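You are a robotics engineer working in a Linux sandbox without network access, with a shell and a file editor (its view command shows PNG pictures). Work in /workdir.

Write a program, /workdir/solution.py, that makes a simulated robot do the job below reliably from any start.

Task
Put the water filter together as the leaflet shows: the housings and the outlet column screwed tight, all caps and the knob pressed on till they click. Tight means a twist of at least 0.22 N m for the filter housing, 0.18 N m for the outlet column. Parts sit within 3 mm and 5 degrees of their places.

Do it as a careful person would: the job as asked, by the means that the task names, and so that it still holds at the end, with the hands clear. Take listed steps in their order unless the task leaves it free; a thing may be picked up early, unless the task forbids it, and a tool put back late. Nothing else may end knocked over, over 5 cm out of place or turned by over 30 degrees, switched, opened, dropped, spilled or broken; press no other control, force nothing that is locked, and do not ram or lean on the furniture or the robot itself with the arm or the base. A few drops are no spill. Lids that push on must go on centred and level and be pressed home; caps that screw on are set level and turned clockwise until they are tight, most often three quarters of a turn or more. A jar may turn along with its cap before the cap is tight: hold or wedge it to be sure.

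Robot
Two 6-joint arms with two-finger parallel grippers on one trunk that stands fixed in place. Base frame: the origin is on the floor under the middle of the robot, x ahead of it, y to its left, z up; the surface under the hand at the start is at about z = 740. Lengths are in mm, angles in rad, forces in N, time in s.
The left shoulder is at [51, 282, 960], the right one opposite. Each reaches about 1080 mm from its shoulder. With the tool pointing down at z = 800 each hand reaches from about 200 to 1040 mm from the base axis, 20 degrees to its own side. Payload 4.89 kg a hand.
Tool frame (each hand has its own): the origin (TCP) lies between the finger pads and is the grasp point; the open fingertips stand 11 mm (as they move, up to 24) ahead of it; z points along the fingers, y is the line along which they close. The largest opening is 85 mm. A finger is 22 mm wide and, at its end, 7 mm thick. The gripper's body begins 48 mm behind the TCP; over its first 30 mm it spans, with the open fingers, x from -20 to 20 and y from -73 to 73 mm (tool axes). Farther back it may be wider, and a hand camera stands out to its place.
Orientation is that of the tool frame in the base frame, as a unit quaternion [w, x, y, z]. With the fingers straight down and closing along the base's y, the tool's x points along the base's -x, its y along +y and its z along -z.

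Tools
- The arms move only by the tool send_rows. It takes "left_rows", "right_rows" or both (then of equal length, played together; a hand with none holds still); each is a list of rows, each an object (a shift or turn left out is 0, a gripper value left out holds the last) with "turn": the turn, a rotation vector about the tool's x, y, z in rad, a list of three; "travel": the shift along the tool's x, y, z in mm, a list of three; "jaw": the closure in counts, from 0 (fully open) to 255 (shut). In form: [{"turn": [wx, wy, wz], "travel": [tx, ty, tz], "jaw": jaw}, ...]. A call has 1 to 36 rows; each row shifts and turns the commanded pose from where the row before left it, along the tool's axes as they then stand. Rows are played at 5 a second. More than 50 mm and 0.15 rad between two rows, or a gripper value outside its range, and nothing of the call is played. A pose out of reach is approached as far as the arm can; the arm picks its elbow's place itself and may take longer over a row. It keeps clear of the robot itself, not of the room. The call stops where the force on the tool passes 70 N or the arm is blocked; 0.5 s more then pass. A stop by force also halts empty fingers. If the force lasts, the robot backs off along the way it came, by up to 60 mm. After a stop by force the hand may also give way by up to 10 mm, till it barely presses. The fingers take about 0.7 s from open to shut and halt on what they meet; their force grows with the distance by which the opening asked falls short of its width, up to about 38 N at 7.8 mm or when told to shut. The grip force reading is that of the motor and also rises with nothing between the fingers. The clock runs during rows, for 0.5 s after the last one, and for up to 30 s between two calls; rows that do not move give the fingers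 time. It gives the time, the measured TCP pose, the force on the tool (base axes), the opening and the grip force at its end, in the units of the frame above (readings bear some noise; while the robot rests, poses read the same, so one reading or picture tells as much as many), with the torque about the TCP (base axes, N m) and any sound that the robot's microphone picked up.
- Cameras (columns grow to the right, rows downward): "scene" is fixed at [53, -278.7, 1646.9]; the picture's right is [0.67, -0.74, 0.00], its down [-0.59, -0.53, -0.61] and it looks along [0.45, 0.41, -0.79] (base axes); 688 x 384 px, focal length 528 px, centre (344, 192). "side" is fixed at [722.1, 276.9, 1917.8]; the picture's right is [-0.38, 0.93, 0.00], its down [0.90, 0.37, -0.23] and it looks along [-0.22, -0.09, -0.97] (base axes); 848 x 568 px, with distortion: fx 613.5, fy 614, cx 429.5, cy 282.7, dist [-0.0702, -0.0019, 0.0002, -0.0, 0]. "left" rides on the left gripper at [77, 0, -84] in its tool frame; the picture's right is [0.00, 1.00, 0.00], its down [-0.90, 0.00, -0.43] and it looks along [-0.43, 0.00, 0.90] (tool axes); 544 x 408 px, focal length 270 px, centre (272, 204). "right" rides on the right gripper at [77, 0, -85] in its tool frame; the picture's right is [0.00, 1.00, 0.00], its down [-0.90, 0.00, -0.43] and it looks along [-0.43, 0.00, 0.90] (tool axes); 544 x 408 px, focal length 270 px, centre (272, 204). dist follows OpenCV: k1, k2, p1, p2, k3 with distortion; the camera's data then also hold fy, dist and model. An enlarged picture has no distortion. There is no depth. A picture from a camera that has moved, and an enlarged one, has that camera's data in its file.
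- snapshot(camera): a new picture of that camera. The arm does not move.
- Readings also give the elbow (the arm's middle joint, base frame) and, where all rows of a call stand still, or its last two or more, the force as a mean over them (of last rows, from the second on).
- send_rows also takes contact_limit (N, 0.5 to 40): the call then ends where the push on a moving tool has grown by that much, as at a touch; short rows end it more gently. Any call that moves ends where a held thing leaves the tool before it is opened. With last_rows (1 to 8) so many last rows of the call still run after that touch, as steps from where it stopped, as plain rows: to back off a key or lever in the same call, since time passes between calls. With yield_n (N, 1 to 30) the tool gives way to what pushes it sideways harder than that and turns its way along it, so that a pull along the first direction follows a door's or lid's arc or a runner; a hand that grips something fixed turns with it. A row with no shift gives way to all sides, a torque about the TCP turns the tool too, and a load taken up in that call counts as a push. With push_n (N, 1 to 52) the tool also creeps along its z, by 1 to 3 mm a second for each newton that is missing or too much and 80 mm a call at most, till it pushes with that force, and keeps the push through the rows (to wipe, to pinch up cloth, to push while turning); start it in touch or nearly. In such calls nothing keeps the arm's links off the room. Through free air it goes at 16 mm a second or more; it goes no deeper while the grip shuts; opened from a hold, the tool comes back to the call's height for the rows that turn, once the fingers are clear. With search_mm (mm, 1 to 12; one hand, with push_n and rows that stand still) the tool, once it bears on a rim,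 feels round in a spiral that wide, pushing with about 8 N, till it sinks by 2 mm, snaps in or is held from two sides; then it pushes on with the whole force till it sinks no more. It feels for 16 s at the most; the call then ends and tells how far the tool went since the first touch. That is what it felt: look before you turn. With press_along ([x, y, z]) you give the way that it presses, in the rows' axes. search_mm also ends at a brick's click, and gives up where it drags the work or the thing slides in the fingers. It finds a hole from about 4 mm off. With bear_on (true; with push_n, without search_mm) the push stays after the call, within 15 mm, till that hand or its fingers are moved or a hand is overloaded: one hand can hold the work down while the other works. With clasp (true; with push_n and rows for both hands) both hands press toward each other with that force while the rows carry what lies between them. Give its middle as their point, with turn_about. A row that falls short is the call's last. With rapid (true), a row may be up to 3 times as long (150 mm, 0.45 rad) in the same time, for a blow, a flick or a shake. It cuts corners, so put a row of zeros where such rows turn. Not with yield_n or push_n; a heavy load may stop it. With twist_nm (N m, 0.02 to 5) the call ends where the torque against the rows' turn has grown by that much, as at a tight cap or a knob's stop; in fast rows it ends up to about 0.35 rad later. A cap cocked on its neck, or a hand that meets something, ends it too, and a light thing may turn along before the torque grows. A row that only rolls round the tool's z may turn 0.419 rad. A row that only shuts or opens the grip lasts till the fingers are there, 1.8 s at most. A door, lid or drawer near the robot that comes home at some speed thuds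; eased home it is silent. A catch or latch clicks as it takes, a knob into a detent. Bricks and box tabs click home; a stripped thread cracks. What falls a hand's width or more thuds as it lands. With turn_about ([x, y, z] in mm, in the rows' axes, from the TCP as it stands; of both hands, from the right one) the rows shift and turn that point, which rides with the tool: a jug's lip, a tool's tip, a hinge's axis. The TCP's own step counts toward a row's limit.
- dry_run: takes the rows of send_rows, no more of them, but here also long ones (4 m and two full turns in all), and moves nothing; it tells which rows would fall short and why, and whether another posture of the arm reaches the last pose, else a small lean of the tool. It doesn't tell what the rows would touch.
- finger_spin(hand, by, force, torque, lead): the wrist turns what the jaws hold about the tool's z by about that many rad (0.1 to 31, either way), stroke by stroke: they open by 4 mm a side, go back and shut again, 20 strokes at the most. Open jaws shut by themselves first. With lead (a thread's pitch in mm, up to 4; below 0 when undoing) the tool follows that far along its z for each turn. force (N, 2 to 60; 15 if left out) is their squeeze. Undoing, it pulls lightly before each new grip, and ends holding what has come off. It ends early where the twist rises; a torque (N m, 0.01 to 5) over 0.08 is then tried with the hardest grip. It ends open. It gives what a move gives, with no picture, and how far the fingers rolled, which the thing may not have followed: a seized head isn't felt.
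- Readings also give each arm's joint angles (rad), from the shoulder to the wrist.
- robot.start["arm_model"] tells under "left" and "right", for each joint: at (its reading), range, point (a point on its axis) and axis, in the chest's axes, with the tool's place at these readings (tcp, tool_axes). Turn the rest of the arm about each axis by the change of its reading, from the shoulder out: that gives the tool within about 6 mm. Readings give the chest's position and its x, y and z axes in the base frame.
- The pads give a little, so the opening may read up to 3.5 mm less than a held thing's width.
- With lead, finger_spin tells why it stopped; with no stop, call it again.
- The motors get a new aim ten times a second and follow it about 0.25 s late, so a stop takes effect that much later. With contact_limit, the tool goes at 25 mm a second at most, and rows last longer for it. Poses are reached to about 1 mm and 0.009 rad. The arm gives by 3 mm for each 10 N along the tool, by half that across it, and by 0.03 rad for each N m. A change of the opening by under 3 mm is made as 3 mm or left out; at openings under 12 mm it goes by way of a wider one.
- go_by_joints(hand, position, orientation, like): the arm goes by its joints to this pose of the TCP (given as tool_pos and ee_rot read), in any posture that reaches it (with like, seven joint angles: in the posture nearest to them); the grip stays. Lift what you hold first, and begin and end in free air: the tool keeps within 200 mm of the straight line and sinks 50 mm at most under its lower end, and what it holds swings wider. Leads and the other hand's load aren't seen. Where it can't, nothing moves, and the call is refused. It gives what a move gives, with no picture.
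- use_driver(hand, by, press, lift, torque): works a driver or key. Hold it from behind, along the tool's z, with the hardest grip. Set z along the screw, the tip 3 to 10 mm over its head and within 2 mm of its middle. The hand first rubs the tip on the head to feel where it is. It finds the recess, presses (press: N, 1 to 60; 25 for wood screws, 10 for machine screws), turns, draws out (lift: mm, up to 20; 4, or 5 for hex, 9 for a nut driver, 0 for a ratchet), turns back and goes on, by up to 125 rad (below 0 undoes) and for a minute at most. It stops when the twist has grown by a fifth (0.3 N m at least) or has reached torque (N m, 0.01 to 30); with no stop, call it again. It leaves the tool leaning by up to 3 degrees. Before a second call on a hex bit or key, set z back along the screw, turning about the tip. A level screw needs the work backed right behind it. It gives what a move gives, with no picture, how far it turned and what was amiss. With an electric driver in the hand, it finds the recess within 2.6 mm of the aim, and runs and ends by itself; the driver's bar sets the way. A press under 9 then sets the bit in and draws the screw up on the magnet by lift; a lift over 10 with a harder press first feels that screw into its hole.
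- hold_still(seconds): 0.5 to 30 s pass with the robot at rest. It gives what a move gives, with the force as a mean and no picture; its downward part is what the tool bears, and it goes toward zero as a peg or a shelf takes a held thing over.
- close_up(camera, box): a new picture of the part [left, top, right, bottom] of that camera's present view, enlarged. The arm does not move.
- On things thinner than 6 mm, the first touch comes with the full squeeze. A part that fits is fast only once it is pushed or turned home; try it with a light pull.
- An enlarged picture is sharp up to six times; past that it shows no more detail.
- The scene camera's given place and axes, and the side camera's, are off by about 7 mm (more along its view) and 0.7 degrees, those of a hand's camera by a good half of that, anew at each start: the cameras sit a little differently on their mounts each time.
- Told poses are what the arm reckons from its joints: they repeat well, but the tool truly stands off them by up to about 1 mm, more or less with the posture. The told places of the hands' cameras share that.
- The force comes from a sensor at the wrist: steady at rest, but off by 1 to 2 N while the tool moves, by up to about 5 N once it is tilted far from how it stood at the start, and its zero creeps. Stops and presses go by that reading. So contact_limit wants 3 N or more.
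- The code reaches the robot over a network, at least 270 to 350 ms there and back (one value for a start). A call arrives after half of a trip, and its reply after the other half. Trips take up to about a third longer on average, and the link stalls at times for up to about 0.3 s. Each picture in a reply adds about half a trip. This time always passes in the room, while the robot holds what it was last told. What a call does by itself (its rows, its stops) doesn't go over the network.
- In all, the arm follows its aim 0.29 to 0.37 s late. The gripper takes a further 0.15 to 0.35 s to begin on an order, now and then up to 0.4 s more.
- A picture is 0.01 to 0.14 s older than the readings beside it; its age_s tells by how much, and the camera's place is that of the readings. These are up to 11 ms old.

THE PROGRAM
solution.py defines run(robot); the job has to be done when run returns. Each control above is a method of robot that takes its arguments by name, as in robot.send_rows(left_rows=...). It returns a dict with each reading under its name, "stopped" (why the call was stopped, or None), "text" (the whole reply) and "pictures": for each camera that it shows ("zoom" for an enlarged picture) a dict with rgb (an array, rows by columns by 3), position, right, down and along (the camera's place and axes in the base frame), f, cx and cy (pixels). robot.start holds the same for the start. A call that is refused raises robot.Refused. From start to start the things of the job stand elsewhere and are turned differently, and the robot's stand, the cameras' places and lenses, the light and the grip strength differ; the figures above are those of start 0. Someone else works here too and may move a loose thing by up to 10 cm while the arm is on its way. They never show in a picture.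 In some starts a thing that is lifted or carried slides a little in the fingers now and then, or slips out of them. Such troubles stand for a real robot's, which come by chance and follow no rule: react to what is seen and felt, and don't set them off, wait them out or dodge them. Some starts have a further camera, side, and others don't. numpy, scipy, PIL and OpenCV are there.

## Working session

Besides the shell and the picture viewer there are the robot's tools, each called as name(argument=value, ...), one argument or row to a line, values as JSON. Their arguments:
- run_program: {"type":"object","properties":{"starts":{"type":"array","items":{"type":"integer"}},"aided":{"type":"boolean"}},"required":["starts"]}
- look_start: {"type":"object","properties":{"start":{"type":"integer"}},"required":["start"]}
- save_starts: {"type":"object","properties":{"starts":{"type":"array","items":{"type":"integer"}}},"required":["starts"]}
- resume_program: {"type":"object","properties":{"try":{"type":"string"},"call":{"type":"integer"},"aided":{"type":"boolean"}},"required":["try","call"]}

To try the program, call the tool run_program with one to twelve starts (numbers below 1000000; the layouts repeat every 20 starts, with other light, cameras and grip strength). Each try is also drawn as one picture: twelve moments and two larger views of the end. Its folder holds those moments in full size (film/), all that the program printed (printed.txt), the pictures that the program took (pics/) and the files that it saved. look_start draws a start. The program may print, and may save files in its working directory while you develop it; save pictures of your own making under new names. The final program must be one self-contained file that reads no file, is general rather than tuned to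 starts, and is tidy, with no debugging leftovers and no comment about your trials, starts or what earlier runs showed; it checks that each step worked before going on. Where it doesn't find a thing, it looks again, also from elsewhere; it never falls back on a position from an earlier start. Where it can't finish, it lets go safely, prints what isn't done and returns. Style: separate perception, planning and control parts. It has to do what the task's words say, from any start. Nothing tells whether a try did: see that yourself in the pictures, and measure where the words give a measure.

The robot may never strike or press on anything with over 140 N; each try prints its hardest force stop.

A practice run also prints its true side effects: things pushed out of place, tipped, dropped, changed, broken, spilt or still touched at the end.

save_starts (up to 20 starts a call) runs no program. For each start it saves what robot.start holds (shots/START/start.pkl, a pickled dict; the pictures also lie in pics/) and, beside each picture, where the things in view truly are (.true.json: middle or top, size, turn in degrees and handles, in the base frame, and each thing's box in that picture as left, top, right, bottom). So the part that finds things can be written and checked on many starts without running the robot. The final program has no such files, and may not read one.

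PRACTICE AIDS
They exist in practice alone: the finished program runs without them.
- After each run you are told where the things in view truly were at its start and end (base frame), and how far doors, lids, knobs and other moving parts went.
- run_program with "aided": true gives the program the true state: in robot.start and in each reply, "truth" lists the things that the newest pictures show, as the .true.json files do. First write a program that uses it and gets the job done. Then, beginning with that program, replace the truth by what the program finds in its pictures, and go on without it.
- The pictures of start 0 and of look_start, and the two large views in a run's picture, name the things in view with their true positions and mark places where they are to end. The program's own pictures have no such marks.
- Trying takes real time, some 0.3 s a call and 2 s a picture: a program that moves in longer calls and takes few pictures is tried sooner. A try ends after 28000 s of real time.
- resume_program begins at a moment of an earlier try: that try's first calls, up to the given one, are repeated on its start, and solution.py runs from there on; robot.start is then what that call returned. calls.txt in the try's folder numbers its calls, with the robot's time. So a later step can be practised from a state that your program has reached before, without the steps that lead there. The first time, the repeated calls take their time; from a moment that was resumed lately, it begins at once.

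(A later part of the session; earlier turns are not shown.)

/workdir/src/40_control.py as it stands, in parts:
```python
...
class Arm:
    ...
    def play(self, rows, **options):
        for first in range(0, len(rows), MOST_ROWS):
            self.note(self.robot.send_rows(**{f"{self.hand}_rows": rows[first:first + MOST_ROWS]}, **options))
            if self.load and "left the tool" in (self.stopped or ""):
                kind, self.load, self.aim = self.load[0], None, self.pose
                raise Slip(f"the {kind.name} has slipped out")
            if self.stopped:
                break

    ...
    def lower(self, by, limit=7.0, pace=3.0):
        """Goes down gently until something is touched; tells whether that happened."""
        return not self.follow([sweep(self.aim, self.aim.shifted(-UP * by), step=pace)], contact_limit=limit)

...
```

```bash
cd /workdir; grep -A34 "STEP 1 " runs/025_start17/log.txt | cut -c1-170 | sed 's/send_rows //; s/contact_limit/cl/'
```

```text
c67 t126 ==== STEP 1 seal real 211 cpu 20 rss 432
c67 t126 seal -100.0 left  [313. 195. 781.] -15/0 20.4 -> [460. 295. 798.] 0/0 cost 1.9 real 214
c69 t131    sight v004 [305.38 169.64 755.31] d [-0.4  -0.07  0.24] dyaw 0.0 sup 0.94 scale 1.010
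c74 t140    take True 6.5 32.8
c76 t142    held  v005 d [ 0.09  0.8  -0.52] turn [-0.08 -0.58  0.67] sup 0.90 scale 1.009
c77 t142    guide v006 d [0.23 0.04 0.01] alone [0. 0. 0.] sup 0.66 scale 1.000
c83 t152       {'cl': 7.0} {'stopped': 'touch'} [460.1, 294.0, 813.4] F [0.1, -0.3, 1.0] open 6.5
c83 t152    insert True foot 47.8 rest 47.0
c87 t156    seated v007 d [ 0.07 -0.46  0.32] turn [-0.16  0.06  0.  ] sup 0.76 scale 1.001
c87 t156 ==== STEP 2 seal real 261 cpu 24 rss 432
c87 t156 seal -14.0 left  [302. 284. 781.] 0/0 20.4 -> [471. 208. 798.] -15/0 cost 2.0 real 262
c89 t161    sight v008 [301.6  257.86 755.15] d [-0.27  0.03  0.26] dyaw 0.0 sup 0.95 scale 1.011
c93 t169    take True 6.5 33.5
c95 t172    held  v009 d [ 0.24  1.48 -3.07] turn [ 1.1   8.38 -1.29] sup 0.84 scale 1.003
c96 t172    guide v010 d [-0.21 -0.03  0.  ] alone [0. 0. 0.] sup 0.70 scale 1.000
c104 t185       {'cl': 7.0} {'stopped': 'touch'} [467.6, 206.6, 814.8] F [0.0, 0.2, 1.1] open 6.5
c104 t185    insert False foot 51.2 rest 47.0
c105 t186 PRINT Trying again: the seal does not go on.
c106 t186    held  v011 d [ 0.1   1.03 -3.26] turn [ 1.14  8.45 -1.29] sup 0.89 scale 1.002
c108 t194    held  v012 d [ 0.71  0.23 -3.22] turn [ 1.16  8.48 -0.99] sup 0.88 scale 1.001
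c111 t200       {'cl': 5.0} {'stopped': 'touch'} [298.0, 369.8, 765.8] F [0.3, 0.4, 0.0] open 6.5
c113 t204 seal -14.0 left  [323. 104. 781.] -30/0 20.4 -> [471. 208. 798.] -15/0 cost 2.0 real 343
c115 t213    sight v013 [309.11  81.7  755.14] d [-0.37  0.1   0.27] dyaw 0.0 sup 0.97 scale 1.011
c119 t221    take True 6.5 33.1
c121 t223    held  v014 d [-0.48  1.6  -0.55] turn [ 0.52 -4.48  3.07] sup 0.92 scale 1.012
c122 t223    guide v015 d [-0.1   0.01 -0.02] alone [0. 0. 0.] sup 0.70 scale 0.999
c128 t233       {'cl': 7.0} {'stopped': 'touch'} [472.4, 205.5, 814.2] F [0.0, -0.1, 1.5] open 6.5
c128 t233    insert True foot 48.1 rest 47.0
c132 t238    seated v016 d [-0.36  0.    0.19] turn [-0.14 -0.11 -0.  ] sup 0.75 scale 1.004
c132 t238 ==== STEP 3 seal real 397 cpu 32 rss 432
c132 t238 seal 72.0 left  [311. 417. 767.] -30/11 20.4 -> [478. 121. 799.] -15/11 cost 3.5 real 399
c134 t242    sight v017 [295.18 394.89 740.09] d [-0.83 -0.39  0.09] dyaw -0.0 sup 0.96 scale 1.004
c139 t252    take True 5.1 31.7
c139 t252 PRINT Trying again: the seal does not go on.
c140 t252    held  v018 d [-2.62  0.68 -0.27] turn [-0.59 -2.95 -2.46] sup 0.93 scale 1.003
```

```bash
cd /workdir && wc -l src/*.py && ls runs | tail -20
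```

```text
   101 src/00_head.py
   122 src/10_solids.py
   181 src/12_kit.py
    39 src/14_hand.py
   184 src/20_vision.py
    98 src/22_colour.py
   262 src/24_survey.py
    80 src/26_measure.py
    62 src/28_scene.py
    88 src/30_arm.py
   318 src/32_plan.py
   125 src/40_control.py
   446 src/50_job.py
    13 src/90_run.py
  2119 total
023_start4
024_start1
024_start10
024_start3
024_start4
024_start5
024_start6
024_start7
024_start8
024_start9
025_start11
025_start12
025_start13
025_start14
025_start15
025_start16
025_start17
025_start18
025_start19
025_start7
```

```bash
cd /workdir && cat src/32_plan.py
```

```text
SURVEY_Z = 1100.0
GRIP_DEPTH = 14.0
RAISE = 48.0
MOST_TILT = 1.0
YAWS = np.arange(24) * math.pi / 12
SMALL_PITCHES = (0.0, 0.2, -0.2, 0.35, -0.35)


class NoWay(Exception):
    """The planner finds no way to do what is asked."""


def tool_rotation(yaw, pitch=0.0):
    return turn(UP * yaw) @ turn((0.0, pitch, 0.0)) @ DOWN


@functools.cache
def hand_skin(opening):
    return skin(hand_model(opening))


def loaded_skin(kind, hold):
    return np.r_[hand_skin(round(kind.width)), skin(placed(kind.model, hold))]


def hold_for(kind, pitch, spin, floors):
    """The pose of a part in the frame of a tool that leans by pitch from the part's downward axis.

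    floors are (lean, gap): with the part leaning so, the fingertips stay that far over its lowest point.
    """
    slant = abs(math.sin(pitch))
    crossing = (1 - slant) * (kind.tips + GRIP_DEPTH) + slant * max(kind.tips, kind.height / 2)
    depth = min(GRIP_DEPTH, (crossing - kind.tips) / math.cos(pitch)) if abs(pitch) < 0.5 else GRIP_DEPTH
    if abs(pitch) > 2.0:
        crossing = kind.height - crossing
    for lean, gap in floors:
        tilt = min(abs(wrap(pitch + lean)), abs(wrap(pitch - lean)), MOST_TILT)
        over_floor = np.interp(lean, (0, math.pi / 2, math.pi), (crossing, kind.radius, kind.height - crossing))
        depth = min(depth, (over_floor - gap - 11 * math.sin(tilt)) / math.cos(tilt))
    rotation = tool_rotation(spin, pitch)
    tcp = UP * crossing + rotation[:, 2] * (depth - tip_reach(kind.width)) + rotation[:, 1] * kind.aside
    return Pose(tcp, rotation).inverse()


def tools_for(kind, pose, hold):
    """The tool poses, fingers closing about level and not tilted too far, that hold a part so at that pose."""
    if kind is SPOUT:
        rotations = [pose.R]
    elif abs(pose.axis[2]) > 0.985:
        rotations = [turn(UP * yaw) @ turn((0.0, math.pi * (pose.axis[2] < 0), 0.0)) for yaw in YAWS]
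    else:
        rotations = [turn(UP * (yaw_of(pose.axis) + flip)) @ turn((0.0, sign * pose.lean, 0.0)) @ turn(UP * roll)
                     for flip, sign in ((0, 1), (math.pi, -1)) for roll in (0.0, 0.15, -0.15, 0.28, -0.28)]
    tools = [Pose(pose.p, rotation) @ hold.inverse() for rotation in rotations]
    return [tool for tool in tools if -tool.axis[2] >= math.cos(MOST_TILT)]


def along_tool(hold):
    """Whether a held part's axis lies so close to the tool's that the wrist can turn it."""
    return hold.axis[2] < -math.cos(0.04) and flat_distance(hold.p - hold.axis * hold.p[2] / hold.axis[2], (0, 0)) < 3.0


def close_view(part):
    """The middle and the size of a picture that shows a part closely."""
    if part.kind is SPOUT:
        return part.pose.to_world((40.0, 0.0, 20.0)), 150.0
    return part.middle, 1.1 * math.hypot(2 * part.kind.radius, part.kind.height) + 30


def sweep(start, end, extra_turn=0.0, step=45.0, bulge=np.zeros(3)):
    """Poses after start up to end, a row apart; extra_turn about the vertical takes the long way round."""
    swing = wrap(yaw_of(end.R[:, 1]) - yaw_of(start.R[:, 1])) + extra_turn
    rest = turn_of(start.R.T @ turn(-UP * swing) @ end.R)
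    length = np.linalg.norm(end.p - start.p) + math.pi * np.linalg.norm(bulge)
    count = math.ceil(max(length / step, (abs(swing) + np.linalg.norm(rest)) / 0.14, 1e-3))
    return [Pose(start.p + share * (end.p - start.p) + math.sin(math.pi * share) * bulge,
                 turn(UP * share * swing) @ start.R @ turn(share * rest)) for share in np.arange(1, count + 1) / count]


def approach_rise(part):
    """How far over its grasp the open hand waits, so that the fingertips clear the part's top."""
    return max(RAISE, abs(part.pose.axis[2]) * (part.kind.height - part.kind.tips) + 20)


def descent(start, end):
    """Poses straight down to end, closer together at the heights where things stand."""
    between = Pose(at_height(end.p, np.clip(TABLE_Z + TALLEST_THING + 50, end.p[2], start.p[2])), end.R)
    return sweep(start, between) + sweep(between, end, step=16.0)


def hover_rise(step, hold, stack_top):
    """How far over its seat a held part waits, so that the camera sees past it to the guide."""
    camera_height = (hold.inverse() @ CAMERA).p[2]
    needed = step.kind.radius + min(step.guide.radius, 8.0) + 2
    sight = 30.0 if step.kind is SEAL else min(camera_height * needed / (CAMERA.p[0] - needed), 85.0)
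    return max(step.entry + sight, stack_top + 22) - step.seat


@dataclass
class Transfer:
    """Taking a part with one hand to its seat or, if staged, to a free spot from where it gets there."""
    hand: str
    part: Part
    hold: Pose
    pick: Pose
    opening: float
    place: Pose
    cost: float
    staged: bool = False


class Planner:
    """Plans for one arm at a time, with the other at its rest. shunned holds what has proved to be blocked."""

    def __init__(self, scene, kinematics):
        self.scene, self.kinematics, self.shunned, self.shunned_spots = scene, kinematics, [], []
        self.rest = {"left": Pose(np.array([330.0, min(520.0, scene.left_wall - 230), SURVEY_Z]), DOWN),
                     "right": Pose(np.array([330.0, -480.0, SURVEY_Z]), DOWN)}
        self.other_arm = {hand: kinematics[other].solids(self.rest[other], 30.0) for hand, other in (HANDS, HANDS[::-1])}

    def clearance(self, hand, poses, body, without=None):
        """For each tool pose the room round the body's points and the arm (below 0 out of reach), and the joints."""
        positions, rotations = np.array([pose.p for pose in poses]), np.array([pose.R for pose in poses])
        joints, easy, links = self.kinematics[hand].solve(positions, rotations)
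        room = np.full(len(poses), -50.0)
        if easy.any():
            points = positions[easy, None] + np.einsum("nij,mj->nmi", rotations[easy], body)
            starts, ends = links[easy, :, :1], links[easy, :, 1:]
            spheres, radii = starts + np.linspace(0, 1, 7)[:, None] * (ends - starts), LINK_RADII[:, None]
            things, ground, other_arm = self.scene.things(without), self.scene.ground(), self.other_arm[hand]
            over_ground = distance_to(ground, points, 25.0).min(1)
            room[easy] = np.min([
                distance_to(things + self.scene.ROBOT_STAND + other_arm, points, 25.0).min(1),
                np.where(over_ground > 0.2, distance_to(ground, points + UP * 6, 25.0).min(1), -1),
                (distance_to(things + ground, spheres[:, :5], 100.0) - radii[:5]).min((1, 2)) - 6,
                (distance_to(other_arm, spheres, 120.0) - radii).min((1, 2)) - 24,
                distance_to_line(points[:, ::4], starts[:, -1], ends[:, -1]).min(1) - LINK_RADII[-1] - 20], axis=0)
        return room, joints

    def costs(self, hand, tools, rises, opening, without=None):
        """How awkward it is to come straight down to each tool pose; infinite where it cannot be done."""
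        poses = [tool.shifted(UP * rise) for tool in tools for rise in rises]
        room, joints = self.clearance(hand, poses, hand_skin(round(opening)), without)
        room, roll = room.reshape(len(tools), -1).min(1), joints[::len(rises), 5]
        slant = np.abs([tool.R[2, 1] for tool in tools])
        blocked = [sum(whose == hand and flat_distance(pose.p, tool.p) < 30 and angle_between(pose, tool) < 0.4
                       for whose, pose in self.shunned) for tool in tools]
        cost = 0.2 * (10 - np.minimum(room, 10)) + 0.12 * roll ** 2 + 4 * slant + 5 * np.array(blocked)
        return np.where(room >= 2.0, cost, np.inf)

    def best_pick(self, hand, part, hold):
        """Cost, tool pose and opening of the best way to take a part with this hold."""
        tools, best = tools_for(part.kind, part.pose, hold), (np.inf, None, None)
        for spare, penalty in ((14.0 if part.kind.aside else 20.0, 0.0), (9.0, 0.7)):
            if tools and best[0] > penalty + 0.5:
                opening = part.kind.width + spare
                costs = penalty + self.costs(hand, tools, (0, 15, 30, approach_rise(part)), opening, part)
                best = min(best, (costs.min(), tools[costs.argmin()], opening), key=lambda option: option[0])
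        return best

    def stack_top(self, step):
        return max(piece.at.p[2] + piece.span[1] for piece in self.scene.assembly(step.x))

    def best_mount(self, hand, step, hold, without):
        """Cost and tool pose of the best way to bring a part with this hold to its seat."""
        seat = seat_pose(self.scene.base, step, step.seat)
        tools, top = tools_for(step.kind, seat, hold), hover_rise(step, hold, self.stack_top(step))
        lowest = step.rest + 3 - step.seat if step.kind.is_ring else 0.0
        rises = np.linspace(lowest, top, 2 + int((top - lowest) / 25))
        costs = self.costs(hand, tools, rises, step.kind.width + 11, without)
        guide = seat_pose(self.scene.base, step, step.entry).p
        others = [piece for piece in self.scene.things(without) if flat_distance(piece.at.p, guide) > 1]
        for i in np.flatnonzero(np.isfinite(costs)):
            sight = np.linspace(guide, (tools[i] @ CAMERA).p + UP * top, 30)
            costs[i] += 0.25 * (10 - np.clip(distance_to(others, sight).min(), -10, 10))
        return costs.min(), tools[costs.argmin()]

    @staticmethod
    def holds(part, pitches, put_lean=None):
        on_rail = part.kind.is_ring and abs(part.level - part.kind.rest) < 2
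        floors = [(part.pose.lean, -5.0 if on_rail else 1.0)] + ([] if put_lean is None else [(put_lean, -1.0)])
        spins = [side + swing for side in (0, math.pi) for swing in (0, -0.45, 0.45)] if part.kind is SPOUT else [0.0]
        return [(pitch, hold_for(part.kind, pitch, spin, floors)) for pitch in pitches for spin in spins]

    def direct(self, step, part, hand_costs, without):
        """The best transfer that takes an upright part straight to its seat, or None."""
        best = None
        pitches = (0.0,) if step.fixing == "screw" else SMALL_PITCHES
        for hand, (pitch, hold) in itertools.product(HANDS, self.holds(part, pitches) if part.pose.lean < 0.17 else ()):
            cost = hand_costs[hand] + 6 * abs(pitch)
            if best is None or cost + 0.5 < best.cost:
                pick_cost, pick, opening = self.best_pick(hand, part, hold)
                mount_cost, place = self.best_mount(hand, step, hold, without) if pick else (np.inf, None)
                if cost + pick_cost + mount_cost < (best.cost if best else np.inf):
                    best = Transfer(hand, part, hold, pick, opening, place, cost + pick_cost + mount_cost)
        return best

    def free_spots(self, kind, near, without):
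        """Bare places on the table, the roomy ones close to the given points first."""
        spots = GRID[::14, ::14][within(self.scene.table, 55 + kind.radius)[::14, ::14]]
        solids = self.scene.things(without) + self.scene.ground()[1:]
        solids += [rod(at_height(spot, TABLE_Z), at_height(spot, TABLE_Z + 60), 70.0) for spot in self.shunned_spots]
        room = np.min([distance_to(solids, spots + UP * height, 120.0) for height in (8, 60)], axis=0) - kind.radius
        detour = sum(np.linalg.norm((spots - point)[:, :2], axis=1) for point in near)
        detour += 5 * np.maximum(70 - room, 0) + 2 * np.maximum(spots[:, 1] - self.scene.left_wall + 260, 0)
        return [spots[i] for i in np.argsort(detour) if room[i] > 22]

    def best_put(self, hand, kind, pose, hold, without):
        """Cost and tool pose of the best way to put a held part down at that pose."""
        tools = tools_for(kind, pose, hold)
        costs = self.costs(hand, tools, (3, 25, RAISE + 20), kind.width + 16, without) if tools else [np.inf]
        return min(costs), tools[np.argmin(costs)] if tools else None

    def staged(self, step, part, hand_costs, lean):
        """The best transfer that puts a part down elsewhere, upright (lean 0) or on its side, or None."""
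        kind, change = part.kind, abs(part.pose.lean - lean)
        offsets = SMALL_PITCHES + (0.6, -0.6) if change < 0.4 else (0.0, 0.17, -0.17)
        pitches = [(offset, sign * ((part.pose.lean + lean) / 2 + offset)) for offset in offsets for sign in (1, -1)]
        picks = [(hand_costs[hand] + 3 * abs(offset) + pick[0], hand, hold, *pick[1:])
                 for hand in HANDS for offset, pitch in pitches[::1 if part.pose.lean + lean > 0.4 else 2]
                 for _, hold in self.holds(part, (pitch,), lean) if (pick := self.best_pick(hand, part, hold))[1]]
        picks = sorted(picks, key=lambda pick: pick[0])[:5]
        goal = seat_pose(self.scene.base, step, 0.0).p
        spots = [spot for spot in self.free_spots(kind, (part.middle, goal), part)
                 if change > 0.4 or flat_distance(spot, part.middle) > 60]
        yaws = (0.0, math.pi, math.pi / 2, -math.pi / 2) if lean or kind is SPOUT else (0.0,)
        for spot, yaw in itertools.product(spots[:6] + spots[6:90:4], yaws):
            there = Part(kind, resting(kind, spot, lean, yaw))
            if lean and distance_to(self.scene.things(part) + self.scene.ground()[1:], skin(there.pieces)).min() < 20:
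                continue
            for cost, hand, hold, pick, opening in picks:
                put_cost, place = self.best_put(hand, kind, there.pose, hold, part)
                if put_cost < 2.5:
                    with self.scene.supposing(part, there), contextlib.suppress(NoWay):
                        if lean or self.direct(step, there, hand_costs, there):
                            ends = (pose.shifted(UP * RAISE) for pose in (pick, place))
                            self.route(hand, *ends, loaded_skin(kind, hold), there)
                            return Transfer(hand, part, hold, pick, opening, place, cost + put_cost, True)
                    break
        return None

    def transfer(self, step, parts, busy_hand):
        """The next transfer that brings one of the parts to its seat, or nearer to it."""
        hand_costs = {hand: 0.0 if hand == busy_hand else 0.4 for hand in HANDS}
        options = [option for part in parts if (option := self.direct(step, part, hand_costs, part))]
        if options:
            return min(options, key=lambda option: option.cost)
        goal = seat_pose(self.scene.base, step, 0.0).p
        for lean, part in itertools.product((0.0, math.pi / 2), sorted(parts, key=lambda p: flat_distance(p.middle, goal))):
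            possible = part.pose.lean < 2.2 if lean == 0 else part.pose.lean > 0.4
            if possible and (option := self.staged(step, part, hand_costs, lean)):
                return option
        raise NoWay(f"no grasp reaches the {step.kind.name}")

    def setting_down(self, hand, kind, hold, near):
        """A tool pose that stands a held part, or else lays it, on a free spot."""
        for lean, spot in itertools.product((0.0, math.pi / 2), self.free_spots(kind, (near,), None)[:40]):
            cost, place = self.best_put(hand, kind, resting(kind, spot, lean), hold, None)
            if np.isfinite(cost):
                return place
        raise NoWay(f"no free spot for the {kind.name}")

    def touch(self, hand, step, tool, side):
        """A pose near the tool's at which the shut fingertips lie on the seated part.

        That is at its middle or, if the guide stands out there, beside the guide toward side.
        """
        top = seat_pose(self.scene.base, step, step.seat + step.kind.height).p
        if step.is_pierced:
            options = [[Pose(top + (step.guide.radius + 12.4) * heading(side + swing) + UP * tip_reach(0.0),
                             tool_rotation(side + swing + flip)) for flip in (0.0, math.pi)]
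                       for swing in (0.0, 0.4, -0.4, 0.8, -0.8, 1.6, -1.6)]
        else:
            options = [[Pose(top, tool_rotation(yaw, pitch)) @ Pose(np.array([11.0 * np.sign(pitch), 0, -tip_reach(0.0)]))
                        for yaw in YAWS] for pitch in SMALL_PITCHES]
        for tools in options:
            costs = self.costs(hand, tools, (18, 30, RAISE), 0.0)
            costs += 0.2 * np.array([angle_between(option, tool) for option in tools])
            if np.isfinite(costs.min()):
                return tools[costs.argmin()]
        raise NoWay(f"no room to press on the {step.kind.name}")

    def viewpoint(self, hand, point):
        """A tool pose from which the camera has a wide view of the table round the point, or None."""
        for back, z in ((0, 1030), (0, 1080), (70, 1030), (70, 1080), (150, 1030), (220, 1030)):
            position = (max(point[0] - back, 290), min(point[1], self.scene.left_wall - 210), z)
            pose = Pose(np.array(position, float), tool_rotation(0.0, 0.12 if back < 100 else 0.0))
            if self.clearance(hand, [pose], hand_skin(85))[0][0] > 15:
                return pose
        return None

    def route(self, hand, start, goal, body, without=None):
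        """The legs of a clear path: up as little as will do, across, and down."""
        middle, lowest, best = (start.p + goal.p) / 2, min(start.p[2], goal.p[2]), (-1.0, None)
        inward = min(self.scene.left_wall - 330 - middle[1], 0.0)
        bulges = np.array([(0, 0, 0), (430 - middle[0], inward, 0), (600 - middle[0], inward, 0)])
        for height, bulge in itertools.product(np.arange(lowest, max(lowest + 1, 1170), 25.0), bulges):
            above = [Pose(at_height(pose.p, max(height, pose.p[2])), pose.R) for pose in (start, goal)]
            for extra_turn in (0.0, 2 * math.pi, -2 * math.pi):
                across = sweep(*above, extra_turn, bulge=bulge)
                legs = [sweep(start, above[0]), across, descent(above[1], goal)]
                poses = [start] + [pose for leg in legs for pose in leg]
                joints, easy, _ = self.kinematics[hand].solve(np.array([pose.p for pose in poses]),
                                                              np.array([pose.R for pose in poses]))
                if easy[2:].all() and np.abs(np.diff(joints, axis=0)).max() < 1.0:
                    dense = [pose for a, b in zip([above[0]] + across, across) for pose in sweep(a, b, step=20.0)]
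                    room = self.clearance(hand, dense, body, without)[0].min()
                    down = self.clearance(hand, sweep(above[1], goal, step=20.0), body, without)[0].min()
                    if down >= 1.0 and room > best[0] + 2:
                        best = room, legs
                    break
            if best[0] >= 18.0:
                break
        if best[1] is None:
            raise NoWay("no clear path")
        return best[1]
```

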